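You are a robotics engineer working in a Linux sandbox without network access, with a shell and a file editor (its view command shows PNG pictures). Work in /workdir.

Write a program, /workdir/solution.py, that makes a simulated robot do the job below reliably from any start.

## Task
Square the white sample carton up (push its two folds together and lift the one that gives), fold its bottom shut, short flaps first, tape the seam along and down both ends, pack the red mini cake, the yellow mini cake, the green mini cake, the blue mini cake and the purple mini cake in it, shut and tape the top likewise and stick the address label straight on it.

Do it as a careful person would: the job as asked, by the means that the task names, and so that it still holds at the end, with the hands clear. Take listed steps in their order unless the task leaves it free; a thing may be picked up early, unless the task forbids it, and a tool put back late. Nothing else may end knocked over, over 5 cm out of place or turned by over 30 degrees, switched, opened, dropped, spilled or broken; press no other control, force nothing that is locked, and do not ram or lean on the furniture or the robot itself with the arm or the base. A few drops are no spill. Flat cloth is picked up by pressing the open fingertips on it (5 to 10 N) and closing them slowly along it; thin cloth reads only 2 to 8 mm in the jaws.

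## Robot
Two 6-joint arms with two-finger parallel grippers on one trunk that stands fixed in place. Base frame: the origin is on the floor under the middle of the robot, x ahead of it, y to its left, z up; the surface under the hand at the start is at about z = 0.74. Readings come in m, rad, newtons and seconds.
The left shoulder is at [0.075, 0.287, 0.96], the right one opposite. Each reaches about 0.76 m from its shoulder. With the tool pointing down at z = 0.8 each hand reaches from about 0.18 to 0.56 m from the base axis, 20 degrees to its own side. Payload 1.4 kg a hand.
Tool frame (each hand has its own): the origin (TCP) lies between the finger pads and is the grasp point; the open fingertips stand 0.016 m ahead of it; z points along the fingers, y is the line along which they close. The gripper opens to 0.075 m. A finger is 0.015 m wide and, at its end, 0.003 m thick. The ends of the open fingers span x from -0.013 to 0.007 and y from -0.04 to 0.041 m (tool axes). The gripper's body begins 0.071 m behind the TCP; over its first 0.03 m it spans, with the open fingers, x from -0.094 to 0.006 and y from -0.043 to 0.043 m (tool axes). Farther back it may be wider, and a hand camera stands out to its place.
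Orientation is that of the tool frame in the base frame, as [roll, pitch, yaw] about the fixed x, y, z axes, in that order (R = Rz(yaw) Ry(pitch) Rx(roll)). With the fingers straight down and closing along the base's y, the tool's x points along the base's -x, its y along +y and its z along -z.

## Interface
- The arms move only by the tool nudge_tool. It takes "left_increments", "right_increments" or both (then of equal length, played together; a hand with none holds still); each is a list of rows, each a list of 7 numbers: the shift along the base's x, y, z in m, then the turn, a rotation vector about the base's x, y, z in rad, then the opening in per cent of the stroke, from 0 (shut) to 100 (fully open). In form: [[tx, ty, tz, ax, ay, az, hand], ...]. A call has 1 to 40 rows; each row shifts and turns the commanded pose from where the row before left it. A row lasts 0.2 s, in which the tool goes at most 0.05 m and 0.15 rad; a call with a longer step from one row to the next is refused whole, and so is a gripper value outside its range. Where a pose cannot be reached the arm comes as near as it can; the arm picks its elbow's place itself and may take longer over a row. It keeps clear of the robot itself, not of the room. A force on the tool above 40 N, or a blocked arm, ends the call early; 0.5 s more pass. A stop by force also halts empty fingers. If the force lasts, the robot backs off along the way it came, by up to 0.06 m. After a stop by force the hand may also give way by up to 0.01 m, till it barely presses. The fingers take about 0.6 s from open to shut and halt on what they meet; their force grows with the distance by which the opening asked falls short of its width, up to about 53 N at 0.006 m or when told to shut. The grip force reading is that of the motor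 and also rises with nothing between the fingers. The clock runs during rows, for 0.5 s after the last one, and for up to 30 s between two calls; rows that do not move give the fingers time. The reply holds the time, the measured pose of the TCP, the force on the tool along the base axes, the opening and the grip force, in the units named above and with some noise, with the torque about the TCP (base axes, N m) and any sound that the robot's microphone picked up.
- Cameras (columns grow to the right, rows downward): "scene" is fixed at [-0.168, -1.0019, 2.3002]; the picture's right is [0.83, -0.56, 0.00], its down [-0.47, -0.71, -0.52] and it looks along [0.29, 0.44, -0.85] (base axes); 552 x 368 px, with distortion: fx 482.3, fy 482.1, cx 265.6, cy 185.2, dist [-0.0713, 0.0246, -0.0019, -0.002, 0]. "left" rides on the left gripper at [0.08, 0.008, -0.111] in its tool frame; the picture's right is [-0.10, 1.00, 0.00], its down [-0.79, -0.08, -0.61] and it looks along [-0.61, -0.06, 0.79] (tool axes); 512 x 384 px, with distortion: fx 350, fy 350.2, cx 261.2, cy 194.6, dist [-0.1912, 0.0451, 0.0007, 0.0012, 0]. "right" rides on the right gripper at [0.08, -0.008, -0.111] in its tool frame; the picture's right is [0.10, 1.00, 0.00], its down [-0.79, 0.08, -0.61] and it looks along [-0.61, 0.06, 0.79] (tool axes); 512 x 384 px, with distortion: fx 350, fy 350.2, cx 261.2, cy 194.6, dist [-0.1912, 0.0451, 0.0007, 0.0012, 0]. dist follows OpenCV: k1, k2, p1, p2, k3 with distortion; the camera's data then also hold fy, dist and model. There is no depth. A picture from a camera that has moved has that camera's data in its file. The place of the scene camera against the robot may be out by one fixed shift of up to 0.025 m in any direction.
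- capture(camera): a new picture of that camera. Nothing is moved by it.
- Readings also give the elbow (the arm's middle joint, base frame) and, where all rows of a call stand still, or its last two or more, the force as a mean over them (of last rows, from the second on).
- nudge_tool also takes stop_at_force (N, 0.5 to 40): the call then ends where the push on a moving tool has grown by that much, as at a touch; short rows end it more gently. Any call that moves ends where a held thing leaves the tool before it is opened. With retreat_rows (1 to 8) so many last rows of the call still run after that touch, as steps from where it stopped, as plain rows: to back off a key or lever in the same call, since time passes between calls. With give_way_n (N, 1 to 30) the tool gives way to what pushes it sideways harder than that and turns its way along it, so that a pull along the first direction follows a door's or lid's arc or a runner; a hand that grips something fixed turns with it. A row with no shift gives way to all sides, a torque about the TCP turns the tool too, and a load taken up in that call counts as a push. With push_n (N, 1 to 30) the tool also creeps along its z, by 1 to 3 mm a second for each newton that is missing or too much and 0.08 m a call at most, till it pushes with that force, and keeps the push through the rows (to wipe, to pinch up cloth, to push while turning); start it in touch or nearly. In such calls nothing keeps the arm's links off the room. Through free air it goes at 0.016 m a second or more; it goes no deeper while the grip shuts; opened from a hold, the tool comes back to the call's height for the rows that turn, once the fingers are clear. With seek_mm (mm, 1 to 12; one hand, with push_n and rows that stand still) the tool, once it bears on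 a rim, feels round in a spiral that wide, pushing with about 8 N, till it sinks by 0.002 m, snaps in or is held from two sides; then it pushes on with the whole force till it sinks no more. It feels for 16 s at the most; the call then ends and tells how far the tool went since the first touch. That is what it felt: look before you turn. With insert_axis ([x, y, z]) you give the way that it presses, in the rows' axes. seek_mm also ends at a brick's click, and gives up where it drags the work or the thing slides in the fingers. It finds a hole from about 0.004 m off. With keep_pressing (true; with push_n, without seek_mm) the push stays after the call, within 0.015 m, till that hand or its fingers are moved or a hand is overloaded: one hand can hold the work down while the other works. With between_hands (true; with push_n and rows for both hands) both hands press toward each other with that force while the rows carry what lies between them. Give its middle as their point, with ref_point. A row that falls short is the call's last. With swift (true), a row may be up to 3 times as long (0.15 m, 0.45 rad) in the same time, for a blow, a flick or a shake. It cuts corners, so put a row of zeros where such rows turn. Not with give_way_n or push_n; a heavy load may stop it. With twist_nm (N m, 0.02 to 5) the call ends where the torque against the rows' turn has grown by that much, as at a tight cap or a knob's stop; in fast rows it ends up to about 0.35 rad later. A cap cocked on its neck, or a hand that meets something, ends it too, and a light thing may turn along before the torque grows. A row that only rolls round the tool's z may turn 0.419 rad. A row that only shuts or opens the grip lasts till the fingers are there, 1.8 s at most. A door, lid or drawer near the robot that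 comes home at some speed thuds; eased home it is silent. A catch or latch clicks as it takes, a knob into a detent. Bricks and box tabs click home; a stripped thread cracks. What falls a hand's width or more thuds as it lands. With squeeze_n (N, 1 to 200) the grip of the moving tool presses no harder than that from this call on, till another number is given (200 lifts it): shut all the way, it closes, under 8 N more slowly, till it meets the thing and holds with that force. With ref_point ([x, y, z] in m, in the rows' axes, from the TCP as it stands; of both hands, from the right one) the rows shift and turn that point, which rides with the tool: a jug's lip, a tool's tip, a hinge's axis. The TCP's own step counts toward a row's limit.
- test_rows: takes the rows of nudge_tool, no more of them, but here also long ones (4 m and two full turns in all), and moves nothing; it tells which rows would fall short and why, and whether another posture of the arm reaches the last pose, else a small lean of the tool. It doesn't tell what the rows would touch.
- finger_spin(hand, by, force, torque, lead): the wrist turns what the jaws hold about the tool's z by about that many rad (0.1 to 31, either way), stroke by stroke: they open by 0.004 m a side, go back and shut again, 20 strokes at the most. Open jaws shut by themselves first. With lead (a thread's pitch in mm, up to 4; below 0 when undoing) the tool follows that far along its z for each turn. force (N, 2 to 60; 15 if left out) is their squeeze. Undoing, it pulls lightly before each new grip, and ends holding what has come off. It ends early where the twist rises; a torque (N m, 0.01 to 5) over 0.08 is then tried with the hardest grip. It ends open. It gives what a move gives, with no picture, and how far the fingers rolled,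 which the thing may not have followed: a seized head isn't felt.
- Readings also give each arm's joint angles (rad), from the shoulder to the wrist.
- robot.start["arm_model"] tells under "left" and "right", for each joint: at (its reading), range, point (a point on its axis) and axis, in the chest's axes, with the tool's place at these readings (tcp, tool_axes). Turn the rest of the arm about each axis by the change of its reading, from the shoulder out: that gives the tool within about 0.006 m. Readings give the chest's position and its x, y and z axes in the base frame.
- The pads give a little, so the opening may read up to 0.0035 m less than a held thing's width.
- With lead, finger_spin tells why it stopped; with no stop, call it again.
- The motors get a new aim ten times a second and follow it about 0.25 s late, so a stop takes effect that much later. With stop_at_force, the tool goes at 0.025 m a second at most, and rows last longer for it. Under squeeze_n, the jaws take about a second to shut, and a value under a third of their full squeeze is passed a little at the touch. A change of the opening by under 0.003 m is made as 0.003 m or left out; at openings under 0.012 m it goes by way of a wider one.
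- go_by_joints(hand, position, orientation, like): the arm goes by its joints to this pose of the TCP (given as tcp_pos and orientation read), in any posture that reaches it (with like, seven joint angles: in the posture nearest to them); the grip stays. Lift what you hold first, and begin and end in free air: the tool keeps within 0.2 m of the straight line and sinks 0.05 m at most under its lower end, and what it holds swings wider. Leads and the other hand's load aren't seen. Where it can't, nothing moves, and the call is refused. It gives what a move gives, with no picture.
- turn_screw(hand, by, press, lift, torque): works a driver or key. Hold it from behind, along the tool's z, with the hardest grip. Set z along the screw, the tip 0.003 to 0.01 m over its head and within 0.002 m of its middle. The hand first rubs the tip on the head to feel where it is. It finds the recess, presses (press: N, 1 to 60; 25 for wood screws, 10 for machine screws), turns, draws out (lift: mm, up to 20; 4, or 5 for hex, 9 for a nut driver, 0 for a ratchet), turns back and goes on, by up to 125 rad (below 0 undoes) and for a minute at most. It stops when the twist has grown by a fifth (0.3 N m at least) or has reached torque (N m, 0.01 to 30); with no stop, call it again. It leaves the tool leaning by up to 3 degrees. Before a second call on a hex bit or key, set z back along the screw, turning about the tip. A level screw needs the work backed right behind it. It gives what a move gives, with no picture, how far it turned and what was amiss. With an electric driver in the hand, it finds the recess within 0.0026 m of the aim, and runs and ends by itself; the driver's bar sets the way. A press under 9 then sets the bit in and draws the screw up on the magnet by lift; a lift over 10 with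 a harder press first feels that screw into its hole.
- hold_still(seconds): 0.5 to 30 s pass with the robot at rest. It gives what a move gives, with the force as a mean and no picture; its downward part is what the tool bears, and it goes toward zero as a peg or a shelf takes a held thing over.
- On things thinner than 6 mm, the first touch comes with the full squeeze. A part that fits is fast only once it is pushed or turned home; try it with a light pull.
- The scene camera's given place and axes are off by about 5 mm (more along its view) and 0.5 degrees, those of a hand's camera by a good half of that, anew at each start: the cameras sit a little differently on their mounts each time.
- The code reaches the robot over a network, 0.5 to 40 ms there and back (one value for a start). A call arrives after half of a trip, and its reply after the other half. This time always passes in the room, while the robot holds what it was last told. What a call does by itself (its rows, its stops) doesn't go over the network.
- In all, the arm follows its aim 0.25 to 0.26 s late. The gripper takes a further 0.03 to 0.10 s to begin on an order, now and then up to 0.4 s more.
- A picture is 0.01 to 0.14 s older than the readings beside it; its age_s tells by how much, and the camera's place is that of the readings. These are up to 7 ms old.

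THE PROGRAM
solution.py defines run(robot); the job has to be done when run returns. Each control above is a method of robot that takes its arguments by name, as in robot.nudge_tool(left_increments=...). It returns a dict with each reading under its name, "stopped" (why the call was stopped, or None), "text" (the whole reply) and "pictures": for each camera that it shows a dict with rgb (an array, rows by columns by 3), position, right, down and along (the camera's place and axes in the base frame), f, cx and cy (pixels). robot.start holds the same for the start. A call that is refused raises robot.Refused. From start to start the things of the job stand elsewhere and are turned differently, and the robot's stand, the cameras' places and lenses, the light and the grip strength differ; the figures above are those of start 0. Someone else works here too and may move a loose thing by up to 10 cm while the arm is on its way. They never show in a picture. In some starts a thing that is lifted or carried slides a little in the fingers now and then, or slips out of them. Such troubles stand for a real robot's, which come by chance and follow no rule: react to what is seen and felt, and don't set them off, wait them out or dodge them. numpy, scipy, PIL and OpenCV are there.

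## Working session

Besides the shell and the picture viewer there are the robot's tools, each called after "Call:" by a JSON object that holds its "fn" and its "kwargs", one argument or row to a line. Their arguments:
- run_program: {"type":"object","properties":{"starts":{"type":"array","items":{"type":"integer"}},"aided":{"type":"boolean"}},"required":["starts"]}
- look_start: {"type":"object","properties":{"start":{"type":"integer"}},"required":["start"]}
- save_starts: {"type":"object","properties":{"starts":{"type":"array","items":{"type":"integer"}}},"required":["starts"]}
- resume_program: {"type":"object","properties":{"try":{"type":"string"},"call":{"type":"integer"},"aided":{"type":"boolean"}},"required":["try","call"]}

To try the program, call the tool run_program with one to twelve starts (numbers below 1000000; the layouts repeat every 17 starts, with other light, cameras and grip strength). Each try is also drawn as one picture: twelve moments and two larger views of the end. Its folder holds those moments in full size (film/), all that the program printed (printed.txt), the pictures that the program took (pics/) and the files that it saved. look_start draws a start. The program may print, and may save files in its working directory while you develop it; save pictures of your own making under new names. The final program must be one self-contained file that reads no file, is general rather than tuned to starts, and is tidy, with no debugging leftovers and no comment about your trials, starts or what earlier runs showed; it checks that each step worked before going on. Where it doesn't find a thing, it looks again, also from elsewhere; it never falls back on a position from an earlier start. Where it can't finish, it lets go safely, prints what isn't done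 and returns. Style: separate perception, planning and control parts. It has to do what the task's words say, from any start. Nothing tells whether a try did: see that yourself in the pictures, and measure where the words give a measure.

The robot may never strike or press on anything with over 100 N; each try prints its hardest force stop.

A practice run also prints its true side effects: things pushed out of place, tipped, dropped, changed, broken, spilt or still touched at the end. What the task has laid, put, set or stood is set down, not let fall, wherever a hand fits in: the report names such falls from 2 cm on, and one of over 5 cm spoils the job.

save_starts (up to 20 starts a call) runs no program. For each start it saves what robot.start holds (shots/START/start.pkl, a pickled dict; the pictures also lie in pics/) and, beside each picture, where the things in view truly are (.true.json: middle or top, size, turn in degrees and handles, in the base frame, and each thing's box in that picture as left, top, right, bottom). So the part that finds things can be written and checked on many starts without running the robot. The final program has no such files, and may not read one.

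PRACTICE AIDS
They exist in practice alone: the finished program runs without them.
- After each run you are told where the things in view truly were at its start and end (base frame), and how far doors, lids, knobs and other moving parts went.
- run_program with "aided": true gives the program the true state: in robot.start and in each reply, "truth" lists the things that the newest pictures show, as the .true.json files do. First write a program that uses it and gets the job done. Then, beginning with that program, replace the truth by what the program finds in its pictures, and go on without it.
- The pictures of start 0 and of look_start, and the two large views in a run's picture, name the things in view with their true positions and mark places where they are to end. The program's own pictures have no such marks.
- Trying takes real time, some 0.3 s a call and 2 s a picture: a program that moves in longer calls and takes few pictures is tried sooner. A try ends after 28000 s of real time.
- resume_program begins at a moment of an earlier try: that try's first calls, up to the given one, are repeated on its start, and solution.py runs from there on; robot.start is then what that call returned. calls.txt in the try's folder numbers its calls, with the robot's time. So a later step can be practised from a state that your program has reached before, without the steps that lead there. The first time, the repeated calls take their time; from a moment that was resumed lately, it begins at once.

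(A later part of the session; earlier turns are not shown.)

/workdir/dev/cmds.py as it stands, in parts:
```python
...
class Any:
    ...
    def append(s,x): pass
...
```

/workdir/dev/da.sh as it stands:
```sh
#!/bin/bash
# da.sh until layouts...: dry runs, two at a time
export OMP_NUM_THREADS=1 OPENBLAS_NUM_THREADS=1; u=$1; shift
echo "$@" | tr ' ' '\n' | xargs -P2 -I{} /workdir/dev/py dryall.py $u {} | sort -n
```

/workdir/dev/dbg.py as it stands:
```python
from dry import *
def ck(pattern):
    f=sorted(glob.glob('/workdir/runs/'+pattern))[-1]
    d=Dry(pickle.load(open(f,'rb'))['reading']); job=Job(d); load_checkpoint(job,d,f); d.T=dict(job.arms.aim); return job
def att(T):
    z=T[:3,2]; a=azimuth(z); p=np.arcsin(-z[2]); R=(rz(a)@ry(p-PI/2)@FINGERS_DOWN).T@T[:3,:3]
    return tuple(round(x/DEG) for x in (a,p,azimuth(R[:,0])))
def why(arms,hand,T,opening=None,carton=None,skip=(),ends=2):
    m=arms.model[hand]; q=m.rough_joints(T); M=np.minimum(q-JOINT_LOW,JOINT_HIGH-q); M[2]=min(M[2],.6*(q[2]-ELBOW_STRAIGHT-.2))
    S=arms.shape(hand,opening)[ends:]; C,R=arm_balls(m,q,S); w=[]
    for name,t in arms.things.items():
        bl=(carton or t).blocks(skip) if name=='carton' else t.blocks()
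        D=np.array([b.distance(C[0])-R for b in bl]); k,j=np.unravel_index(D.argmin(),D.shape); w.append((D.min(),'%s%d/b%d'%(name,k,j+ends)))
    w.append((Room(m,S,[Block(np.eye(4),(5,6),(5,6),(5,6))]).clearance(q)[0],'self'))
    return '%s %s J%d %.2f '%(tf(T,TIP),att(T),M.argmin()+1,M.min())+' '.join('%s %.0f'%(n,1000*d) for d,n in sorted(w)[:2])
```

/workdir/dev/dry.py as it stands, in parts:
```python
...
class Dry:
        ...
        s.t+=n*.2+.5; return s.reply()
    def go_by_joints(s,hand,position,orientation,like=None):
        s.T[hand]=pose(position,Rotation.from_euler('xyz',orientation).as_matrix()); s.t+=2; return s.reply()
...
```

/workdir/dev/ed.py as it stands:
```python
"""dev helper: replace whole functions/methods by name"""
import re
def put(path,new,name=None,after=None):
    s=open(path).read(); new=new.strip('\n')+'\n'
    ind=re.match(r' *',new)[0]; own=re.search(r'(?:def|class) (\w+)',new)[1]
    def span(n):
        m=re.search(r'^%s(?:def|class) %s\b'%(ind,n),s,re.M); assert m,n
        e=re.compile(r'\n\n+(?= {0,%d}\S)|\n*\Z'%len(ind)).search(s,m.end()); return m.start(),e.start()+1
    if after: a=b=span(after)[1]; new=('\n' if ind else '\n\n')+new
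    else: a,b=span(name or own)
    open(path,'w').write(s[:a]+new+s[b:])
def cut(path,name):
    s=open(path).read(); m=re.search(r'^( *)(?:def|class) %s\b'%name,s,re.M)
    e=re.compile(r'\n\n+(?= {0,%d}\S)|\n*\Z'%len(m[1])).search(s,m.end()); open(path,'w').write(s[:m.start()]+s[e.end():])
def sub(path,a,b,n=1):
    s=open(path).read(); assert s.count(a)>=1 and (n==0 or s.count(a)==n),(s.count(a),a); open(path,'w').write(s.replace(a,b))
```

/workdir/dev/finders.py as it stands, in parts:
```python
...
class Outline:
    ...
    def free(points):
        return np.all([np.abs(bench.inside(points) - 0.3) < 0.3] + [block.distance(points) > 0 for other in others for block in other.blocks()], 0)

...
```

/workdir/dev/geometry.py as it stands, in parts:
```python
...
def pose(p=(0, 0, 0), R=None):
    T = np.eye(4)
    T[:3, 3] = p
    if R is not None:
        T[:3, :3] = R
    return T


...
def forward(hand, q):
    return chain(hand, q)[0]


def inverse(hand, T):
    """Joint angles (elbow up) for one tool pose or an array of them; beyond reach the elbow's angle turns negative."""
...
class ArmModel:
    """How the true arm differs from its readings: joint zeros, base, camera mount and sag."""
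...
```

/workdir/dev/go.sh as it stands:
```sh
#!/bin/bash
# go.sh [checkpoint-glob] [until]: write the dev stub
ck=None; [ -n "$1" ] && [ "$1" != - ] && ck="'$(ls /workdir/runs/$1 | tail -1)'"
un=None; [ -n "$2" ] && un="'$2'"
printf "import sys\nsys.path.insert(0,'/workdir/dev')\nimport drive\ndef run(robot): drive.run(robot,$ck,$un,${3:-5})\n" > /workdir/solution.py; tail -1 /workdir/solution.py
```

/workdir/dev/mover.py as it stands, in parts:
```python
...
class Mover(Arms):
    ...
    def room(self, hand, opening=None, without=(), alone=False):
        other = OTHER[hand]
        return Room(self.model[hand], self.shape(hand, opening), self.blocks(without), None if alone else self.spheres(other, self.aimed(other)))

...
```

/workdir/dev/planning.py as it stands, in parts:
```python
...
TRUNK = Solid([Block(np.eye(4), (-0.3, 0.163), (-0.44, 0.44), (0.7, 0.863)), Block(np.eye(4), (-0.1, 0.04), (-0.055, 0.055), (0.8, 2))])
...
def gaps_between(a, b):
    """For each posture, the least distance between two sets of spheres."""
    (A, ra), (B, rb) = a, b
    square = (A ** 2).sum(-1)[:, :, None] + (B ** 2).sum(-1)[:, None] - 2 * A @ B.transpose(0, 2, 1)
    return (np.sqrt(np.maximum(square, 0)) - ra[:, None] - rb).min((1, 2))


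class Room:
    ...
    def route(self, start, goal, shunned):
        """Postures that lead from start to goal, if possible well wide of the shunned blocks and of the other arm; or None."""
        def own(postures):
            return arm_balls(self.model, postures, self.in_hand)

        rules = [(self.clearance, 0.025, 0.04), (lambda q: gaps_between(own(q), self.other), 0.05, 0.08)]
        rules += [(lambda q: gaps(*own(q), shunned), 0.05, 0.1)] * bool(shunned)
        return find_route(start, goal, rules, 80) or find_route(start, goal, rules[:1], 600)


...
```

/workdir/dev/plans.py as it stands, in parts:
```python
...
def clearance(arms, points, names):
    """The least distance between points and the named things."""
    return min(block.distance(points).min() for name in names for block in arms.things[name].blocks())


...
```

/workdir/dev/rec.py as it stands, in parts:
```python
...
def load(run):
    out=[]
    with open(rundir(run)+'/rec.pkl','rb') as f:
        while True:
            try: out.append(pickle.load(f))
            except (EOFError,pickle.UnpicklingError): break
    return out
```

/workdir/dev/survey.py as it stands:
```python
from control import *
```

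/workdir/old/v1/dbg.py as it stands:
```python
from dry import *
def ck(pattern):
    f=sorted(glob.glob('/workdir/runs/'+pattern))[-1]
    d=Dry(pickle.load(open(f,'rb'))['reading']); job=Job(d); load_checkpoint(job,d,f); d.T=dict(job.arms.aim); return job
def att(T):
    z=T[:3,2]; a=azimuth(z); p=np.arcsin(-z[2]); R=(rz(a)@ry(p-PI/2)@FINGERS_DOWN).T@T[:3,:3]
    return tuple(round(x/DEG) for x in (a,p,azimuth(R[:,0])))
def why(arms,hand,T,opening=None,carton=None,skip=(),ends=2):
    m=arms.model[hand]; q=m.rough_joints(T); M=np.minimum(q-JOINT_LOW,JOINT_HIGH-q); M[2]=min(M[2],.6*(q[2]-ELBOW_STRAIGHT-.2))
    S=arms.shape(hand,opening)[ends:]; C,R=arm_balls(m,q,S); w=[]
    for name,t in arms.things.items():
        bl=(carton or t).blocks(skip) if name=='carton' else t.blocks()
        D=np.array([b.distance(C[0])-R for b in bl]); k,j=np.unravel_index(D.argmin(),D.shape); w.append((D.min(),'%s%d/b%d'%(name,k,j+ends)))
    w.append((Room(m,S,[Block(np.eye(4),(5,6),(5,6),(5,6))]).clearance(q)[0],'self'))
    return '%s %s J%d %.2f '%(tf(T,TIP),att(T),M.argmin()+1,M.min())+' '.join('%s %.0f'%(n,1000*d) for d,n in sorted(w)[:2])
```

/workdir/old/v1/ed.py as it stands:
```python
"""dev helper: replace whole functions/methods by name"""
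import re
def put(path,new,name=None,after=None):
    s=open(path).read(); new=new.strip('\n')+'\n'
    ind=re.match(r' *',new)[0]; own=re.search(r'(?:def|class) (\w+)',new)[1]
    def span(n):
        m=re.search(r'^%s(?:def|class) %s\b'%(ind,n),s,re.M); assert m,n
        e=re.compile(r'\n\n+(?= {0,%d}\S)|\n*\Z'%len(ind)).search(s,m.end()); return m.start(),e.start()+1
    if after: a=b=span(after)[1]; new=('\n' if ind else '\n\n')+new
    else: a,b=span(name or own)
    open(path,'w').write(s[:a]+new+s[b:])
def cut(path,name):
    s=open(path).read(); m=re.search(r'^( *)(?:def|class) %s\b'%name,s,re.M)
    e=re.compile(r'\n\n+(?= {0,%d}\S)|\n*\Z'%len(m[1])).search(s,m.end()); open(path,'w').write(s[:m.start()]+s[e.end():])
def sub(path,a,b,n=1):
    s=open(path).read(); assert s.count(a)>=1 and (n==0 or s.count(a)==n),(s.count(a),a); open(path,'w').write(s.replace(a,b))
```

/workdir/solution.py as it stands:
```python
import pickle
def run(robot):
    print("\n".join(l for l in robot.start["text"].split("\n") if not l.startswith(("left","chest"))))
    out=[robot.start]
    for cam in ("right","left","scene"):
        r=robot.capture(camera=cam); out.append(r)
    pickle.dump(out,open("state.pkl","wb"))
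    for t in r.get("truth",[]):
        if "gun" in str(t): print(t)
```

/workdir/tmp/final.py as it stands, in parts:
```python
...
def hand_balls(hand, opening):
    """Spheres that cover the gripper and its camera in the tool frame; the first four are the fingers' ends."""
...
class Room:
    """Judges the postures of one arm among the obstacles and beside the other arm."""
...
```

Call:
{"fn": "resume_program", "kwargs": {
  "try": "075_start142",
  "call": 657,
  "aided": true
}}

```text
start 142: the program ran to its end; ended at 1005 s after 3 calls; force stops 1, the hardest at 94 N; side effects: none; picture: runs/077_start142/film.png
truly, at the start (base frame, m): white sample carton middle [0.376, -0.136, 0.742], turned -96.0 degrees; mini cake middle [0.357, 0.289, 0.76], turned 117.0 degrees; white sample carton inside top [0.332, -0.131, 0.828], turned -96.0 degrees; mini cake middle [0.503, 0.012, 0.76], turned -90.0 degrees; mini cake middle [0.316, 0.186, 0.76], turned 63.0 degrees; mini cake middle [0.276, 0.281, 0.76], turned 81.0 degrees; mini cake middle [0.423, 0.139, 0.76], turned 176.0 degrees; address label middle [0.537, 0.115, 0.815], turned -96.0 degrees; white sample carton right bottom flap middle [0.267, -0.331, 0.745], turned to -0.0 degrees (shut 90.0, open 0.0); white sample carton back bottom flap middle [0.266, -0.295, 0.752], turned to 0.0 degrees (shut 90.0, open 0.0); white sample carton back wall middle [0.36, -0.305, 0.752], turned to 178.0 degrees (shut 90.0, open 0.0); red tape gun middle [0.363, -0.562, 0.769], turned 4.0 degrees; white sample carton back top flap middle [0.453, -0.314, 0.752], turned to 0.0 degrees (shut 90.0, open 0.0); label feeder middle [0.563, 0.112, 0.777], turned -96.0 degrees; white sample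 carton front bottom flap middle [0.283, -0.126, 0.742], turned to 0.0 degrees (shut 90.0, open 0.0); white sample carton left bottom flap middle [0.29, -0.092, 0.749], turned to 0.0 degrees (shut 90.0, open 0.0)
truly, at the end (base frame, m): white sample carton middle [0.343, -0.284, 0.876], turned -48.0 degrees; mini cake middle [0.357, 0.289, 0.76], turned 117.0 degrees; mini cake middle [0.369, 0.077, 0.76], turned -90.0 degrees; mini cake middle [0.316, 0.186, 0.76], turned 63.0 degrees; mini cake middle [0.277, 0.283, 0.76], turned 79.0 degrees; mini cake middle [0.423, 0.139, 0.76], turned 176.0 degrees; address label middle [0.537, 0.115, 0.815], turned -96.0 degrees; white sample carton right wall middle [0.489, -0.316, 0.876], turned to 89.9 degrees (shut 90.0, open 0.0); white sample carton right bottom flap middle [0.46, -0.284, 0.925], turned to 87.5 degrees (shut 90.0, open 0.0); white sample carton back wall middle [0.472, -0.167, 0.876], turned to 90.1 degrees (shut 90.0, open 0.0); white sample carton back bottom flap middle [0.446, -0.19, 0.953], turned to 52.6 degrees (shut 90.0, open 0.0); white sample carton right top flap middle [0.489, -0.316, 0.787], turned to -0.0 degrees (shut 90.0, open 0.0); leaflet middle [0.82, -0.265, 0.873], turned -96.0 degrees; white sample carton front bottom flap middle [0.368, -0.261, 0.954], turned to 52.0 degrees (shut 90.0, open 0.0); white sample carton left bottom flap middle [0.354, -0.167, 0.925], turned to 87.5 degrees (shut 90.0, open 0.0); white sample carton front top flap middle [0.343, -0.283, 0.783], turned to 0.3 degrees (shut 90.0, open 0.0)
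truly, parts that move: white sample carton right bottom flap turns from 90 (shut) to 0 (open) degrees: -0 at the start, -0 to 87.5 on the way, 87.5 at the end; white sample carton back bottom flap turns from 90 (shut) to 0 (open) degrees: 0 at the start, -43.6 to 90.3 on the way, 52.6 at the end; white sample carton back wall turns from 90 (shut) to 0 (open) degrees: 178 at the start, 45 to 178 on the way, 90.1 at the end; white sample carton back top flap turns from 90 (shut) to 0 (open) degrees: 0 at the start, 0 to 4.3 on the way, 0.4 at the end; white sample carton front bottom flap turns from 90 (shut) to 0 (open) degrees: 0 at the start, -53.6 to 90.3 on the way, 52 at the end; white sample carton left bottom flap turns from 90 (shut) to 0 (open) degrees: 0 at the start, 0 to 102.5 on the way, 87.5 at the end; white sample carton left wall turns from 90 (shut) to 0 (open) degrees: 2 at the start, 2 to 135 on the way, 89.9 at the end; white sample carton left top flap turns from 90 (shut) to 0 (open) degrees: 0 at the start, 0 to 0 on the way, 0 at the end
time: 1005.0
right_tcp_pos: [0.6246, -0.2447, 0.9224]
right_orientation: [2.152, -0.809, 2.307]
right_contact_force: [1.7, -2.2, 1.0]
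right_torque: [-0.06, 0.02, 0.01]
right_grip_width: 0.0
right_grip_force: 45.6
right_joint angles: [-0.206, 1.141, 0.0, 0.866, 0.714, 0.428, 1.356]
right_elbow: [0.3149, -0.353, 1.07]
right joints allow a turn about the tool's z of: [0.698, -3.491]
stops so far: 1, the hardest at 94 N
```

```bash
cd /workdir/dev; cat search.py; sed -n 1,280p plans.py
```

```text
from finders import *


def roomiest(merits, step=1):
    """Merits by (waypoint, manner, setting): one manner, and a setting at each waypoint that changes by little.
    Returns the manner, the settings and their least merit."""
    cost = np.exp(-np.clip(merits, -0.5, 0.5) / 0.06)
    settings = np.arange(merits.shape[2])
    change = np.abs(settings[:, None] - settings)
    change = np.where(change > step, 1e9, 0.003 * change ** 2)
    total, came_from = cost[0], []
    for row in cost[1:]:
        options = total[:, None, :] + change
        came_from.append(options.argmin(2))
        total = options.min(2) + row
    manner, setting = np.unravel_index(total.argmin(), total.shape)
    chosen = [setting]
    for back in came_from[::-1]:
        chosen.insert(0, back[manner, chosen[0]])
    return manner, chosen, float(merits[np.arange(len(chosen)), manner, chosen].min())


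ATTITUDES = np.array([rz(a * DEG) @ ry((p - 90) * DEG) @ FINGERS_DOWN @ rz(r * DEG)
                      for p in range(20, 101, 10) for a in range(-105, 106, 15) for r in range(-100, 101, 25)])


def best_pair(arms, poses, merits, opening, count=40):
    """Of each hand's paths, poses by (waypoint, choice), the two that are roomiest together, and their merit."""
    top = {hand: np.argsort(-merits[hand])[:count] for hand in SIDE}
    spheres = {hand: [arms.spheres(hand, poses[hand][:, k], opening) for k in top[hand]] for hand in SIDE}
    found = (-9, 0, 0)
    for i, a in zip(top["left"], spheres["left"]):
        for j, b in zip(top["right"], spheres["right"]):
            own = min(merits["left"][i], merits["right"][j]) + 0.05 * (merits["left"][i] + merits["right"][j])
            if own > found[0]:
                found = max(found, (min(own, 12 * gaps_between(a, b).min()), i, j))
    return {"left": poses["left"][:, found[1]], "right": poses["right"][:, found[2]]}, found[0]


def smoothest(poses, merits, turn=0.45, stiffness=0.3):
    """One of the poses, given by (waypoint, choice), at each waypoint: roomy ones, with small turns between them."""
    good = [np.argsort(-row)[:400] for row in merits]
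    total, came_from = 0, []
    for k, chosen in enumerate(good):
        if k:
            trace = poses[k][chosen, :3, :3].reshape(-1, 9) @ poses[k - 1][good[k - 1], :3, :3].reshape(-1, 9).T
            angle = np.arccos(np.clip((trace - 1) / 2, -1, 1))
            options = total + np.where(angle > turn, 1e9, stiffness * angle ** 2)
            came_from.append(options.argmin(1))
            total = options.min(1)
        total = total + np.exp(-np.clip(merits[k][chosen], -0.5, 0.5) / 0.06)
    picks = [int(total.argmin())]
    for back in came_from[::-1]:
        picks.insert(0, back[picks[0]])
    picks = [chosen[pick] for chosen, pick in zip(good, picks)]
    return [row[k] for row, k in zip(poses, picks)], min(row[k] for row, k in zip(merits, picks)) - 9 * (total.min() > 1e8)


def smoothest_pair(arms, poses, merits, opening, **options):
    """Paths for both hands that also keep them clear of each other."""
    def beside(hand, path):
        return smoothest(poses[hand], [kept_apart(arms, hand, choices, row, opening, arms.spheres(OTHER[hand], [T], opening))
                                       for row, choices, T in zip(merits[hand], poses[hand], path)], **options)

    results = []
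    for hand in SIDE:
        paths, worth = {hand: smoothest(poses[hand], merits[hand], **options)[0]}, {}
        for _ in range(3):
            hand = OTHER[hand]
            paths[hand], worth[hand] = beside(hand, paths[OTHER[hand]])
        results.append((paths, min(worth.values())))
    return max(results, key=lambda result: result[1])


def between(A, B, part):
    return moved(A, difference(A, B) * part)


def best(choices, merits, what, enough=0.3, liking=0.0):
    """The choice with the highest merit; among those with enough, the best liked."""
    k = int(np.argmax(np.minimum(merits, enough) + 0.01 * np.asarray(merits) + liking))
    require(merits[k], what)
    return choices[k]


def require(merit, what):
    if merit < -0.04:
        raise Failure("there is no room or reach to %s" % what)


def apart(arms, hand, poses, opening, spheres):
    """Merits of poses for keeping clear of the other arm in all of its given postures."""
    own = arms.spheres(hand, poses, opening)
    return 0.03 + 10 * np.min([gaps_between(own, (centres[None], spheres[1])) for centres in spheres[0]], 0)


def kept_apart(arms, hand, poses, merits, opening, spheres):
    merits, fit = np.array(merits), np.asarray(merits) > -0.1
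    if fit.any():
        merits[fit] = np.minimum(merits[fit], apart(arms, hand, poses[fit], opening, spheres))
    return merits
from mover import *


# =====================================================================================
# Planning: the motions of each step
# =====================================================================================
PADS_DOWN = ATTITUDES[(ATTITUDES[:, 2, 2] < -0.55) & (ATTITUDES[:, 2, 0] < 0.6)]  # at other leans the smooth finger touches first
STEEP = PADS_DOWN[PADS_DOWN[:, 2, 2] < -0.75]
FLAP_ENTRY, PINCH_OPENING, OFF_FLAP = 0.052, 0.035, pose((0, 0, 0.046))
STANDING = ("feeder", "bench", "board", "trunk")
STANDING_YAW, FOLDING_YAW, TAPING_YAW = -70 * DEG, -59 * DEG, -53 * DEG


def plan_view(arms, hand, target, direction, distance=0.42):
    """A pose from which the hand's camera looks at the target, as nearly as can be along the direction."""
    sight = unit(vec(-0.47, -0.046 * SIDE[hand], 0.88))
    options = []
    for reach in (distance, distance - 0.07):
        poses = poses_at([target], ATTITUDES, vec(0.08, 0, -0.111) + reach * sight)[0]
        options.append(poses[ATTITUDES @ sight @ unit(direction) > 0.6])
    poses = np.concatenate(options)
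    merits = arms.merits(hand, poses, STROKE, alone=False, ends=0) - 0.1
    other, radii = arms.spheres(OTHER[hand], arms.aimed(OTHER[hand]))
    eyes = poses[:, :3, 3] + poses[:, :3, :3] @ vec(0.08, 0, -0.111)
    line = eyes[:, None] + np.linspace(0.1, 0.7, 7)[:, None] * (target - eyes)[:, None]
    hidden = np.clip(0.05 - gaps_between((line, np.zeros(7)), (other, radii)), 0, 0.1)
    swing = np.abs(arms.model[hand].rough_joints(poses) - arms.posture(hand)).max(1)
    liking = 0.4 * poses[:, :3, :3] @ sight @ unit(direction) - 0.025 * swing - 2 * hidden + 0.3 * np.linalg.norm(eyes - target, axis=1)
    return best(poses, merits, "look", 0.2, np.where(merits > 0, liking, -9))


def plan_drag(arms, carton, goal, spots):
    """Closed fingertips on spots of the carton's upper side, and their paths as they take it to the goal."""
    cartons = [carton.moved_to(between(carton.T, goal, part)) for part in np.linspace(0, 1, 4)]
    poses = {hand: poses_at([c.at(*spot) for c in cartons], STEEP) for hand, spot in spots.items()}
    merits = {hand: [np.minimum(arms.merits(hand, row, 0, ("carton", "table"), c.blocks(), ends=4), -0.62 - STEEP[:, 2, 2])
                     for row, c in zip(poses[hand], cartons)] for hand in spots}
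    if len(spots) == 2:
        return smoothest_pair(arms, poses, merits, 0)
    path, merit = smoothest(poses["right"], merits["right"])
    return {"right": path}, merit


def clearance(arms, points, names):
    """The least distance between points and the named things."""
    return min(block.distance(points).min() for name in names for block in arms.things[name].blocks())


def fold_tool(hand, flat, along_wall, height):
    """A closed fingertip on the middle line of the flat carton, measured from the middle of its lower long wall."""
    place, yaw = footing(flat)
    u, tilt = heading(yaw), {"left": 32, "right": 25}[hand] * DEG
    return placed(frame(SIDE[hand] * u * np.sin(tilt) - EZ * np.cos(tilt), x=cross(u, EZ)), TIP, tf(on_table(place, yaw), (along_wall, 0, height)))


def on_arc(flat, angle):
    """The right hand on the carton's right fold when the short walls stand at this angle (degrees)."""
    return fold_tool("right", flat, LENGTH / 2 + 0.169 * np.cos(angle * DEG), 0.002 + 0.169 * np.sin(angle * DEG))


def squaring_poses(flat):
    return {"left": np.array([fold_tool("left", flat, *spot) for spot in ((-0.132, 0.05), (-0.115, 0.004), (-0.16, 0.04), (-0.24, 0.12))]),
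            "right": np.array([fold_tool("right", flat, 0.32, height) for height in (0.007, 0.05)] + [on_arc(flat, angle) for angle in (20, 60, 100, 138)])}


def squaring_sweep(flat):
    return np.concatenate([lying_carton(*footing(flat), shear * DEG).points() for shear in (88, 0, -48)])


def standing_site(arms, yaw):
    """The pose on the table at which the standing carton is best worked on."""
    sites = [on_table((x, y), yaw) for x in np.arange(0.42, 0.475, 0.01) for y in np.arange(-0.26, -0.155, 0.01)]
    outline, merits = Carton(pose(TOP * EZ)).points(), []
    for site in sites:
        points = tf(site, outline)
        merits.append(10 * min(clearance(arms, points, STANDING), arms.things["bench"].inside(points).min() + 0.06))
    return best(sites, merits, "stand the carton", 0.25, [-norm(site[:2, 3] - (0.445, -0.222)) for site in sites])


def plan_squaring_site(arms, flat, enough):
    """The flat carton at the nearest place where it can be squared and then stood up; where it lies, if that has merit enough."""
    here, movable = footing(flat), [name for name in arms.things if name not in (*STANDING, "table")]
    sites = [here] + [(vec(x, y), yaw * DEG) for x in np.arange(0.35, 0.5, 0.02) for y in np.arange(-0.25, -0.16, 0.02) for yaw in (-100, -90, -80)]
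    sites.sort(key=lambda site: norm(site[0] - here[0]) + 0.2 * abs(site[1] - here[1]))
    stand, found = standing_site(arms, STANDING_YAW), (-9, flat)
    with arms.supposing(dict.fromkeys(movable)):
        for place, yaw in sites:
            there = lying_carton(place, yaw, FLAT)
            merit = 10 * min(clearance(arms, squaring_sweep(there), STANDING), arms.things["bench"].inside(np.r_[place, 0]) - 0.08)
            for hand, poses in squaring_poses(there).items():
                if merit > found[0]:
                    merit = min(merit, arms.merits(hand, poses, 0, ("table",)).min())
            if merit > found[0]:
                merit = min(merit, plan_stand_up(arms, lying_carton(place, yaw, 0), stand, HEIGHT / 2 + FLAP)[2] + 0.02)
            if merit > found[0]:
                found = (merit, there)
            if merit > (enough if place is here[0] else 0.13):
                break
    require(found[0], "square the carton")
    return flat if separation(found[1], flat) < 0.012 else found[1]


def squaring_zone(arms, flat, there):
    """Points that the carton and the hands pass as it is brought to its site, squared and stood up."""
    way = [flat.moved_to(between(flat.T, there.T, part)).points() for part in (0.33, 0.66) if there is not flat]
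    hands = [arms.spheres(hand, poses, 0) for hand, poses in squaring_poses(there).items()]
    hands = [(centres - radii[:, None] * EZ).reshape(-1, 3) for centres, radii in hands]
    stands = [Carton(raised(standing_site(arms, yaw), TOP)).points() for yaw in (STANDING_YAW, TAPING_YAW)]
    return np.concatenate([squaring_sweep(there)] + way + hands + stands)


def plan_stand_up(arms, carton, site, foot):
    """The right hand's path as it holds the upper flap and rolls the lying carton onto its far end, which is `foot`
    from the middle. Returns the pose that meets the flap, the path, its merit and the carton at the end."""
    corner, apex = vec(0, -(WIDTH + CARD) / 2, -foot), np.arctan2(foot + 0.05, 0.175)
    first, yaw, last = azimuth(carton.T[:3, 0]), azimuth(site[:3, 0]), tf(site, (0, corner[1], 0))
    start = tf(pose((*carton.T[:2, 3], TABLE_Z - corner[1]), lying(first)), corner)
    tips = np.r_[np.linspace(0, apex, 5), np.linspace(apex, PI / 2, 5)[1:]]
    cartons = [carton.moved_to(placed(lying(first + (yaw - first) * part) @ rx(-tip), corner, start + (last - start) * part))
               for tip, part in zip(tips, np.minimum(1, tips / apex))]
    slopes = np.arange(0, 125, 5) * DEG
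    grips = np.array([pose((0, side, 0.065), frame(vec(0, np.sin(slant * DEG), -np.cos(slant * DEG)), y=flip * EX))
                      for side in (-0.04, 0, 0.04) for slant in range(-45, 46, 15) for flip in (1, -1)])
    merits = np.full((len(tips), len(grips), len(slopes)), -1.0)
    for row, c, tip in zip(merits, cartons, tips):
        lead = np.interp(tip, [0, apex, PI / 2], [0, 18 * DEG, -25 * DEG])
        fit = (slopes - tip > lead - 1e-6) & (slopes - tip < (31 if tip == 0 else 46) * DEG)
        flaps = np.array([c.flap(FAR_FLAP, tip - slope) for slope in slopes[fit]])
        row[:, fit] = arms.merits("right", flaps[None] @ grips[:, None], 0.02, ("carton",), c.blocks((FAR_FLAP,)), ends=6)
    meets = np.array([[pose((carton.flap(FAR_FLAP) @ grip)[:3, 3], (cartons[0].flap(FAR_FLAP, -slope) @ grip)[:3, :3]) for slope in slopes[:7]]
                      for grip in grips])
    for back in (0, FLAP_ENTRY):
        merits[0, :, :7] = np.minimum(merits[0, :, :7], arms.merits("right", drawn_back(meets, back), 0.05, ("carton",)) - 0.05)
    leaving = drawn_back(np.array([cartons[-1].flap(FAR_FLAP, PI / 2 - slope) for slope in slopes])[None] @ grips[:, None], 0.045)
    merits[-1] = np.minimum(merits[-1], arms.merits("right", leaving, 0.05, ("carton",)) + 0.05)
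    merits = np.minimum(merits, 0.3 - 1.5 * np.abs(grips[:, 1, 3, None]) - 0.12 * np.abs(grips[:, 1, 2, None]))
    merits[0] = np.minimum(merits[0], 0.3 - 0.25 * slopes)
    k, chosen, merit = roomiest(merits, 6)
    return meets[k, chosen[0]], [c.flap(FAR_FLAP, tip - slopes[j]) @ grips[k] for c, tip, j in zip(cartons, tips, chosen)], merit, cartons[-1]


def plan_lay_down(arms, carton):
    """The right fingertip presses beside the far top edge of the upside-down carton, tips it beyond its balance and lets it down
    by sliding up its face. Returns the path, its merit and the lying carton."""
    foot, spot = vec(0, (WIDTH + CARD) / 2, -HEIGHT / 2 - FLAP), vec(0, 0.066, TOP)
    cartons = [carton.moved_to(carton.T @ placed(rx(-tip * DEG), foot, foot)) for tip in (0, 12, 24, 35, 46, 56, 64, 90)]
    points = [c.at(*spot) for c in cartons[:5]]
    poses = poses_at(points + [points[-1] + rise * EZ for rise in (0.03, 0.06, 0.11)], ATTITUDES)
    merits = [np.min([arms.merits("right", row, 0, ("carton",), c.blocks(), ends=6), -ATTITUDES[:, :, 2] @ c.T[:3, 2] - upright,
                      0.45 - (upright > 0) * np.abs(ATTITUDES[:, :, 0] @ c.T[:3, 2])], 0)
              for row, c, upright in zip(poses, cartons, (0.65, 0.6, 0.5, 0.3, 0.1, -1, -1, -1))]
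    return (*smoothest(poses, merits), cartons[-1].other_end())


def plan_turning_site(arms, carton):
    """The upside-down carton at the nearest place where it can be laid down and then stood on its bottom."""
    others = [name for name in arms.things if name not in ("carton", "table")]
    sites = [carton] + [carton.moved_to(pose((x, y, carton.T[2, 3]), rz(yaw * DEG)))
                        for x in np.arange(0.33, 0.47, 0.025) for y in np.arange(-0.36, -0.2, 0.03) for yaw in (-70, -82, -94)]
    sites.sort(key=lambda site: separation(site, carton))
    stand, found = standing_site(arms, STANDING_YAW), (-9, carton)
    for site in sites:
        sweep = np.concatenate([site.points(), site.points() + 0.19 * site.T[:3, 1]])
        merit = 10 * min(clearance(arms, sweep, others), arms.things["bench"].inside(sweep).min() + 0.06)
        if merit > found[0]:
            _, laying, lying_down = plan_lay_down(arms, site)
            merit = min(merit, laying)
        if merit > found[0]:
            merit = min(merit, plan_stand_up(arms, lying_down, stand, TOP)[2])
        if merit > found[0]:
            found = (merit, site)
        if merit > (0.05 if site is carton else 0.15):
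            break
    require(found[0], "turn the carton over")
    return carton if separation(found[1], carton) < 0.015 else found[1]


def flap_grips(key, leans=(0,)):
    """Pinches of a flap's free edge in the flap's frame, by (manner, slant along the edge)."""
    half = (WIDTH, LENGTH)[key[1]] / 2 - 0.025
    return np.array([[placed(ry(lean * DEG) @ frame(vec(0, np.sin(slant), -np.cos(slant)), y=flip * EX), TIP, (0, side, 0.06))
                      for slant in np.arange(-80, 81, 10) * DEG] for side in np.linspace(-half, half, 7) for flip in (1, -1) for lean in leans])


def pinch_merits(arms, hand, key, grips, cartons, loose):
    """Merits of pinches for holding a flap in all these states of the carton, and for coming and going in the loose ones."""
    return np.min([arms.merits(hand, c.flap(key) @ grips, 0.004, ("carton",), c.blocks((key,))) for c in cartons] +
                  [arms.merits(hand, c.flap(key) @ shift @ grips, PINCH_OPENING, ("carton",), c.blocks((key,)), ends=0)
                   for c in loose for shift in (np.eye(4), OFF_FLAP)] +
                  [arms.merits(hand, loose[0].flap(key) @ grips, 0.004, ("carton",), loose[0].blocks(), ends=12)], 0)


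def plan_spread(arms, carton, site, angle):
    """Both hands' paths as they hold the long flaps, slide the carton to the site and bend the flaps outward,
    their merit, and the carton as they leave it."""
    there = Carton(raised(site, carton.T[2, 3] - TABLE_Z), carton.flaps)
    cartons = [carton, there] + [there.folded({key: part * angle for key in LONG_FLAPS}) for part in (0.5, 1)]
    poses, merits = {}, {}
    for hand, key in zip(SIDE, (FAR_FLAP, NEAR_FLAP)):
        grips = flap_grips(key, (0, 10)).reshape(-1, 4, 4)
        flaps = [carton.flap(key) @ OFF_FLAP] + [c.flap(key) for c in cartons] + [cartons[2].flap(key) @ OFF_FLAP]
        poses[hand], merits[hand] = np.array(flaps)[:, None] @ grips, pinch_merits(arms, hand, key, grips, cartons, cartons[::2])
    return (*best_pair(arms, poses, merits, PINCH_OPENING), cartons[2])


def plan_slide(arms, carton, site):
    """A hand, its path as it holds a long flap and slides the carton to the site, and the carton there."""
    there, options = carton.moved_to(raised(site, carton.T[2, 3] - TABLE_Z)), []
    for hand, key in itertools.product(SIDE, LONG_FLAPS):
        grips = flap_grips(key).reshape(-1, 4, 4)
        merits = pinch_merits(arms, hand, key, grips, [carton, there], [carton, there])
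        k = np.argmax(np.minimum(merits, 0.12) + 0.01 * merits - 0.2 * np.abs(grips[:, 1, 3]))
        flaps = (carton.flap(key) @ OFF_FLAP, carton.flap(key), there.flap(key), there.flap(key) @ OFF_FLAP)
        options.append(((hand, [T @ grips[k] for T in flaps], there), merits[k]))
    return best(*zip(*options), "slide the carton")


def plan_fold(arms, hand, carton, key, last, beside=None):
    """One hand folds a flap to the last angle (degrees): it pinches it and rolls it most of the way, then opens and presses on
    with the outer fingertip. Returns the poses of the pinch, the steps of the roll and those of the fingertip."""
    def at(angle):
        return carton.folded({key: angle * DEG})

    rolled, force, outward = (62, 4.2, 0.009) if key in LONG_FLAPS else (55, 3, 0)
    grips, pushes = pose(outward * EZ) @ flap_grips(key), (5.3, 5.3, 6, 7) if key in LONG_FLAPS else (5.3,) * 4
    pinched = [at(angle) for angle in (carton.flaps[key] / DEG, carton.flaps[key] / DEG / 2 + 12, 24, 45, rolled)]
    stages = [(rolled + 7, 12, 0.02), (rolled + 13, 38, 0.034), (rolled / 2 + 54, 70, 0.04), (last, 95, 0.04)]
    merits, steps = [pinch_merits(arms, hand, key, grips, pinched, pinched[:1])], []
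    for angle, lag, opening in stages:
        tips = TIP + grips[..., 0, 1, None] * opening / 2 * EY
        poses = np.array([[at(angle).flap(key) @ placed(ry(lag * DEG) @ grip[:3, :3], tip, tf(grip, TIP) + CARD / 2 * EX)
                           for grip, tip in zip(*row)] for row in zip(grips, tips)])
        merits.append(arms.merits(hand, poses, opening, ("carton",), at(angle).blocks((key,) * (lag < 60)), ends=4))
        steps.append((poses, tips, opening))
    if beside is not None:
        merits[-1] = kept_apart(arms, hand, poses, merits[-1], opening, beside)
    k, slants, merit = roomiest(np.array(merits), 2)
    require(merit, "fold a flap")
    return ([T @ grips[k, slants[0]] for T in (carton.flap(key) @ OFF_FLAP, carton.flap(key))],
            [Step(c.flap(key) @ grips[k, slants[0]], -force * EZ) for c in pinched[1:]],
            [Step(poses[k, j], -push * EZ, tips[k, j], opening) for (poses, tips, opening), j, push in zip(steps, slants[1:], pushes)])


def plan_trapping(arms, carton):
    """The folds of the left short flap by the right hand, which stays on it, and of the far flap over it by the left hand."""
    far = plan_fold(arms, "left", carton.folded({LEFT_FLAP: PI / 2}), FAR_FLAP, 90)
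    centres, radii = arms.spheres("left", far[0] + [step.T for step in far[1][:3]], PINCH_OPENING)
    edge = carried(carton.flap(FAR_FLAP, 48 * DEG), balls((0, -0.12, 0.08), (0, 0.12, 0.08), 0.012, 13))
    beside = np.concatenate([centres, np.tile(edge[:, :3], (len(centres), 1, 1))], 1), np.r_[radii, edge[:, 3]]
    return plan_fold(arms, "right", carton, LEFT_FLAP, 100, beside), far


def plan_crease(arms, hand, carton, key, last):
    """Open fingers astride a wall: the inner one presses the folded flap down, then they close on both up to the last angle. Returns the steps."""
    grips, merits, steps = flap_grips(key), [], []
    for angle, gap, force in ((45, 0.02, 0), (75, 0.012, 2), (95, 0.01, 3.5), (115, 0.008, 3.5), (132, 0.002, 4), (143, 0, 3), (last, 0, 2)):
        inner = ry(-angle * DEG) @ vec(CARD / 2, 0, 0.058)
        opening = CARD / 2 + gap - inner[0]
        poses = carton.hinge(*key) @ pose(inner + vec(opening / 2, 0, -0.06)) @ grips
        merits.append(np.minimum(arms.merits(hand, poses, opening, ("carton",), carton.folded({key: PI}).blocks((key,), (key,)), ends=4),
                                 -0.55 - grips[..., 2, 2]))
        steps.append((poses, force, opening))
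    k, (j,), merit = roomiest(np.min(merits, 0)[None])
    require(merit, "crease a flap")
    return [Step(poses[k, j], -force * EZ, opening=opening) for poses, force, opening in steps]


def presses(arms, hand, carton, spots, opening=0.0, alone=True):
    """Poses of fingertips that press on spots of the shut carton, and their merits; open ones stand astride the seam."""
    u, v, up = carton.T[:3, :3].T
    attitudes = PADS_DOWN
    if opening:
        attitudes = np.array([frame(u * np.sin(lean) - up * np.cos(lean), y=flip * v) for lean in np.arange(-32, 40, 5) * DEG for flip in (1, -1)])
    poses = poses_at([carton.at(x, y, TOP + 0.002) for x, y in spots], attitudes).reshape(-1, 4, 4)
    top = [Block(carton.T, (-END, END), (-WIDTH / 2, WIDTH / 2), (-TOP, TOP))]
    return poses, np.minimum(*(arms.merits(hand, T, opening, ("carton",), top, alone, ends=4) for T in (poses, pose(0.05 * EZ) @ poses)))


def plan_press(arms, hand, carton, along_seam, opening=0.0, alone=True):
    poses, merits = presses(arms, hand, carton, [(along_seam, 0)], opening, alone)
```

```bash
cd /workdir/dev; cat old/exp/selfc.py; grep -n "def wrist_reach" -A8 *.py | head -30; grep -n "def joint_margin" -A8 geometry.py;  grep -n "^JOINT_" geometry.py
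```

```text
import sys; sys.path.insert(0,'/workdir/dev')
from mover import *
import pickle,time
def run(robot):
    arms=Mover(robot); rnd=np.random.default_rng(1); out=[]
    arms.swing({'left':[PARK['left']],'right':[vec(0.3,-.1,1.6,1.0,1.57,0)]})
    h='right'; t0=time.time()
    while len(out)<900 and time.time()-t0<420:
        q=rnd.uniform(vec(-1.2,-1.3,1.9,-1.0,.1,-2.),vec(1.7,1.2,3.0,1.5,3.05,2.))
        C,R=arm_balls(arms.model[h],q,arms.shape(h))
        n=len(arms.shape(h))
        d=(np.hypot(C[0,:n+2,0]-.06,C[0,:n+2,1]+.3)-R[:n+2]).min()
        if d>.12 and gaps(C,R,TRUNK)[0]>.0: continue
        if forward(h,q)[0,3]<.12 or forward(h,q)[2,3]<.74 or forward(h,q)[2,2]>0: continue
        Q=arms.postures_along(h,[q],30); T=arms.aim[h]; rows=[]
        for x in Q:
            N=forward(h,x); rows.append(difference(T,N).tolist()+[100]); T=N
        try: r=robot.test_rows(right_increments=rows)
        except robot.Refused as e: print(e); continue
        out.append((Q,r['text']))
        if len(out)<5: print({k:v for k,v in r.items() if k!='pictures'})
    pickle.dump(out,open('selfc.pkl','wb')); print(len(out))
geometry.py:194:def wrist_reach(postures):
geometry.py-195-    """How far the wrist lies ahead of the arm's upright axis."""
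geometry.py-196-    upper, fore, hand = np.cumsum(np.atleast_2d(postures)[:, 1:4], 1).T
geometry.py-197-    return 0.02 + 0.264 * np.sin(upper) + 0.245 * np.sin(fore) - 0.06 * np.cos(fore) + 0.074 * np.sin(hand)
geometry.py-198-
geometry.py-199-
geometry.py-200-class ArmModel:
geometry.py-201-    """How the true arm differs from its readings: joint zeros, base, camera mount and sag."""
geometry.py-202-    SPREAD = np.r_[vec(0.4, 0.7, 0.7, 2.5, 2, 2) * DEG, [0.012] * 3, vec(1, 1.5, 0.7) * DEG, [0.003] * 3, [0.3 * DEG] * 3]
189:def joint_margin(q):
190-    """How far (rad) postures are from the joints' ends and from the stretched elbow."""
191-    return np.minimum(np.minimum(q - JOINT_LOW, JOINT_HIGH - q).min(-1), 0.6 * (q[..., 2] - ELBOW_STRAIGHT - 0.2))
192-
193-
194-def wrist_reach(postures):
195-    """How far the wrist lies ahead of the arm's upright axis."""
196-    upper, fore, hand = np.cumsum(np.atleast_2d(postures)[:, 1:4], 1).T
197-    return 0.02 + 0.264 * np.sin(upper) + 0.245 * np.sin(fore) - 0.06 * np.cos(fore) + 0.074 * np.sin(hand)
136:JOINT_LOW = vec(-2.583, -1.535, 0.035, -1.535, 0.035, -2.059)
137:JOINT_HIGH = vec(3.019, 2.059, 3.054, 1.535, 3.106, 2.059)
```

```bash
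cd /workdir/dev; cat > /tmp/a.py <<'EOF'
from dry import *
from dbg import why
import json
out=pickle.load(open(glob.glob('/workdir/runs/048*/selfc.pkl')[0],'rb'))
m=ArmModel('right'); room=Room(m,hand_balls('right',STROKE),list(TRUNK))
hit=[];free=[]
for Q,t in out:
    k=re.search(r"row (\d+): the arm would meet the robot",t)
    c=room.clearance(Q)
    if k: hit.append((c[:int(k[1])].min(),Q[int(k[1])-1]))
    elif 'short' not in t or 'no row' in t: free.append(c.min())
hit.sort(key=lambda x:-x[0]); print(len(hit),len(free)); 
for c,q in hit[:12]: print('%.3f'%c,q,forward('right',q)[:3,3])
print(np.percentile(free,[0,5,20,50]))
print(set(re.sub(r'[\d.]+','#',x) for Q,t in out for x in re.findall(r'row \d+: [a-z \']+',t)))
# the posture of the pick in 075
j=json.load(open('/workdir/runs/075_start142/pics/487_left.json'))
C=pose(j['position'],np.array([j['right'],j['down'],j['along']]).T)
M=pose((.08,.008,-.111),np.array([[-.1,1,0],[-.79,-.08,-.61],[-.61,-.06,.79]]).T)
T=C@inv(M); U,_,V=np.linalg.svd(T[:3,:3]); T[:3,:3]=U@V; q=inverse('left',T); print(T,q)
print(Room(ArmModel('left'),hand_balls('left',.05),list(TRUNK)).clearance(q))
EOF
./py /tmp/a.py
```

```text
397 503
0.014 [-0.373 -0.024  2.785  0.123  1.932  1.7  ] [ 0.266 -0.4    0.783]
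0.014 [ 1.4    0.038  2.467  0.468  2.362 -1.209] [ 0.245 -0.093  0.901]
0.012 [-0.02   1.04   2.256  0.799  0.651  1.766] [ 0.223 -0.145  0.754]
0.011 [ 0.067  0.063  2.702  1.009  2.81  -0.417] [ 0.155 -0.457  0.952]
0.010 [ 1.257  0.074  2.517  0.711  2.552 -0.767] [ 0.258 -0.191  0.912]
0.009 [ 1.195  0.16   2.326  0.539  2.16  -0.89 ] [ 0.266 -0.108  0.868]
0.008 [ 1.048  0.377  2.18   1.248  2.106 -0.149] [ 0.206 -0.227  0.893]
0.008 [-0.043  0.646  2.391  1.137  2.662 -1.222] [ 0.211 -0.473  0.888]
0.007 [ 1.009  0.111  2.651 -0.338  1.561 -1.627] [ 0.286 -0.021  0.838]
0.007 [ 1.072 -0.075  2.452  1.169  1.806 -0.207] [ 0.141 -0.251  0.89 ]
0.006 [ 0.736  0.244  2.785 -0.395  1.384  1.668] [ 0.223 -0.053  0.781]
0.006 [ 0.692  0.164  2.516  0.876  2.186 -0.993] [ 0.239 -0.315  0.865]
[-0.127 -0.059 -0.01   0.017]
{"row #: the arm would meet the robot's body"}
[[-0.94  -0.012 -0.341  0.275]
 [-0.031  0.998  0.048  0.285]
 [ 0.34   0.056 -0.939  0.827]
 [ 0.     0.     0.     1.   ]] [0.069 0.479 2.001 1.013 1.595 0.095]
[0.073]
```

```bash
cd /workdir/dev; cat > /tmp/a.py <<'EOF'
from ed import *
sub('planning.py','''        """Postures that lead from start to goal, if possible well wide of the shunned blocks and of the other arm; or None."""''',
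'''        """Postures that lead from start to goal, if possible well wide of the robot itself and of the shunned blocks; or None."""''',1)
sub('planning.py','''        rules = [(self.clearance, 0.025, 0.04), (lambda q: gaps_between(own(q), self.other), 0.05, 0.08)]
''','''        rules = [(self.clearance, 0.025, 0.04), (Room(self.model, self.in_hand, TRUNK).clearance, 0.045, 0.06),
                 (lambda q: gaps_between(own(q), self.other), 0.05, 0.08)]
''',1)
EOF
./py /tmp/a.py; cd ../runs; grep -h "^HEARD" */log.txt | sed 's/^HEARD [0-9]* //; s/[0-9.]\+/#/g' | sort | uniq -c | sort -rn | cut -c1-220 | head -20; grep -h "^HEARD" 07[2-4]*/log.txt | grep -i snap | head -5; cd ../dev; LOW=.02 ./da.sh - 6 11 13 14
```

```text
    277 rip
     33 rip, rip
     31 snap
      3 snap, rip
      2 rip, snap, rip
HEARD 308 snap
HEARD 734 snap
HEARD 293 snap
HEARD 275 snap
HEARD 662 snap
6 gun [ 0.36 -0.56] 5 carton [ 0.38 -0.14] -96 988s 
11 gun [ 0.51 -0.68] 17 carton [ 0.56 -0.27] -116 1009s 
13 gun [ 0.56 -0.57] 4 carton [ 0.47 -0.19] -48 984s 
14 gun [ 0.61 -0.47] 11 carton [ 0.5  -0.12] -71 1007s 
```

```bash
cd /workdir/dev; ./go.sh - "" 6
```

```text
def run(robot): drive.run(robot,None,None,6)
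```

Call:
{"fn": "run_program", "kwargs": {
  "starts": [147,149],
  "aided": true
}}

```text
start 147: the program ran to its end; ended at 1576 s after 881 calls; force stops 0; side effects: none; picture: runs/078_start147/film.png
truly, at the start (base frame, m): mini cake middle [0.452, 0.166, 0.76], turned 175.0 degrees; white sample carton inside top [0.521, -0.252, 0.828], turned -117.0 degrees; mini cake middle [0.383, -0.078, 0.76], turned -116.0 degrees; mini cake middle [0.544, 0.041, 0.76], turned -102.0 degrees; mini cake middle [0.542, 0.13, 0.76], turned 67.0 degrees; mini cake middle [0.503, -0.052, 0.76], turned -178.0 degrees; address label middle [0.657, 0.004, 0.815], turned -111.0 degrees; white sample carton front bottom flap middle [0.477, -0.229, 0.742], turned to 0.0 degrees (shut 90.0, open 0.0); white sample carton left bottom flap middle [0.496, -0.2, 0.749], turned to 0.0 degrees (shut 90.0, open 0.0); white sample carton back bottom flap middle [0.4, -0.381, 0.752], turned to 0.0 degrees (shut 90.0, open 0.0); white sample carton right bottom flap middle [0.388, -0.414, 0.745], turned to -0.0 degrees (shut 90.0, open 0.0); white sample carton left wall middle [0.576, -0.24, 0.749], turned to 2.0 degrees (shut 90.0, open 0.0); white sample carton back wall middle [0.484, -0.423, 0.752], turned to 178.0 degrees (shut 90.0, open 0.0); white sample carton right wall middle [0.468, -0.455, 0.745], turned to 2.0 degrees (shut 90.0, open 0.0); white sample carton left top flap middle [0.656, -0.281, 0.749], turned to 0.0 degrees (shut 90.0, open 0.0); white sample carton front top flap middle [0.644, -0.314, 0.742], turned to 0.0 degrees (shut 90.0, open 0.0)
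truly, at the end (base frame, m): white sample carton middle [0.521, -0.17, 0.792], turned -53.0 degrees; address label middle [0.442, -0.209, 0.845], turned -142.0 degrees; white sample carton back top flap middle [0.416, -0.248, 0.843], turned to 90.2 degrees (shut 90.0, open 0.0); white sample carton back wall middle [0.382, -0.274, 0.792], turned to 89.9 degrees (shut 90.0, open 0.0); white sample carton right top flap middle [0.499, -0.285, 0.839], turned to 90.0 degrees (shut 90.0, open 0.0); white sample carton left top flap middle [0.404, -0.159, 0.839], turned to 90.0 degrees (shut 90.0, open 0.0); white sample carton right wall middle [0.524, -0.32, 0.792], turned to 90.1 degrees (shut 90.0, open 0.0); white sample carton front top flap middle [0.486, -0.196, 0.843], turned to 90.2 degrees (shut 90.0, open 0.0)
truly, parts that move: white sample carton front bottom flap turns from 90 (shut) to 0 (open) degrees: 0 at the start, -53.2 to 90.3 on the way, 90 at the end; white sample carton left bottom flap turns from 90 (shut) to 0 (open) degrees: 0 at the start, 0 to 104.9 on the way, 89.7 at the end; white sample carton back bottom flap turns from 90 (shut) to 0 (open) degrees: 0 at the start, -42.5 to 90.3 on the way, 90 at the end; white sample carton right bottom flap turns from 90 (shut) to 0 (open) degrees: -0 at the start, -0 to 151.3 on the way, 89.7 at the end; white sample carton left wall turns from 90 (shut) to 0 (open) degrees: 2 at the start, 2 to 135 on the way, 90.1 at the end; white sample carton back wall turns from 90 (shut) to 0 (open) degrees: 178 at the start, 45 to 178 on the way, 89.9 at the end; white sample carton right wall turns from 90 (shut) to 0 (open) degrees: 2 at the start, 2 to 135 on the way, 90.1 at the end; white sample carton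 left top flap turns from 90 (shut) to 0 (open) degrees: 0 at the start, -0.6 to 102.2 on the way, 90 at the end
Trouble: the tape gun has lost touch with the carton.
Trouble: the tape has torn.
reached end

start 149: the program ran to its end; ended at 1832 s after 1060 calls; force stops 0; side effects: none; picture: runs/078_start149/film.png
truly, at the start (base frame, m): white sample carton middle [0.473, -0.188, 0.742], turned -48.0 degrees; mini cake middle [0.328, 0.249, 0.76], turned -118.0 degrees; white sample carton inside top [0.44, -0.218, 0.828], turned -48.0 degrees; mini cake middle [0.347, 0.112, 0.76], turned -173.0 degrees; mini cake middle [0.371, -0.016, 0.76], turned -100.0 degrees; mini cake middle [0.434, 0.143, 0.76], turned -108.0 degrees; mini cake middle [0.534, 0.058, 0.76], turned 6.0 degrees; address label middle [0.604, 0.176, 0.815], turned -66.0 degrees; white sample carton left bottom flap middle [0.383, -0.222, 0.749], turned to 0.0 degrees (shut 90.0, open 0.0); white sample carton left wall middle [0.45, -0.162, 0.749], turned to 2.0 degrees (shut 90.0, open 0.0); white sample carton front bottom flap middle [0.403, -0.251, 0.742], turned to 0.0 degrees (shut 90.0, open 0.0); white sample carton left top flap middle [0.516, -0.101, 0.749], turned to 0.0 degrees (shut 90.0, open 0.0); white sample carton front top flap middle [0.543, -0.125, 0.742], turned to 0.0 degrees (shut 90.0, open 0.0); label feeder middle [0.627, 0.187, 0.777], turned -66.0 degrees; white sample carton back bottom flap middle [0.517, -0.377, 0.752], turned to 0.0 degrees (shut 90.0, open 0.0); white sample carton back wall middle [0.587, -0.314, 0.752], turned to 178.0 degrees (shut 90.0, open 0.0)
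truly, at the end (base frame, m): white sample carton middle [0.528, -0.164, 0.792], turned -52.0 degrees; address label middle [0.445, -0.208, 0.845], turned -144.0 degrees; white sample carton back top flap middle [0.426, -0.245, 0.843], turned to 90.2 degrees (shut 90.0, open 0.0); white sample carton back wall middle [0.392, -0.272, 0.792], turned to 90.3 degrees (shut 90.0, open 0.0); white sample carton right top flap middle [0.508, -0.28, 0.839], turned to 89.9 degrees (shut 90.0, open 0.0); white sample carton left top flap middle [0.411, -0.156, 0.839], turned to 89.9 degrees (shut 90.0, open 0.0); white sample carton front top flap middle [0.494, -0.191, 0.843], turned to 90.2 degrees (shut 90.0, open 0.0); white sample carton right wall middle [0.535, -0.314, 0.792], turned to 89.7 degrees (shut 90.0, open 0.0); white sample carton left wall middle [0.384, -0.122, 0.792], turned to 89.7 degrees (shut 90.0, open 0.0)
truly, parts that move: white sample carton left bottom flap turns from 90 (shut) to 0 (open) degrees: 0 at the start, 0 to 101.8 on the way, 89.7 at the end; white sample carton left wall turns from 90 (shut) to 0 (open) degrees: 2 at the start, 2 to 135 on the way, 89.7 at the end; white sample carton front bottom flap turns from 90 (shut) to 0 (open) degrees: 0 at the start, -53.8 to 90.3 on the way, 90 at the end; white sample carton left top flap turns from 90 (shut) to 0 (open) degrees: 0 at the start, -1.6 to 102.5 on the way, 89.9 at the end; white sample carton front top flap turns from 90 (shut) to 0 (open) degrees: 0 at the start, -42.6 to 90.3 on the way, 90.2 at the end; white sample carton back bottom flap turns from 90 (shut) to 0 (open) degrees: 0 at the start, -51.2 to 90.3 on the way, 90 at the end; white sample carton back wall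 turns from 90 (shut) to 0 (open) degrees: 178 at the start, 45 to 178 on the way, 90.3 at the end; white sample carton back top flap turns from 90 (shut) to 0 (open) degrees: 0 at the start, -53 to 90.3 on the way, 90.2 at the end
Trouble: an arm was stopped: stopped in row 6 (right hand): the held thing left the tool; the commanded pose is now the measured one.
Trouble: the tape does not run along the seam and down both ends.
Trouble: the tape does not run along the seam and down both ends.
Trouble: the tape has torn.
Trouble: the tape does not run along the seam and down both ends.
reached end
```

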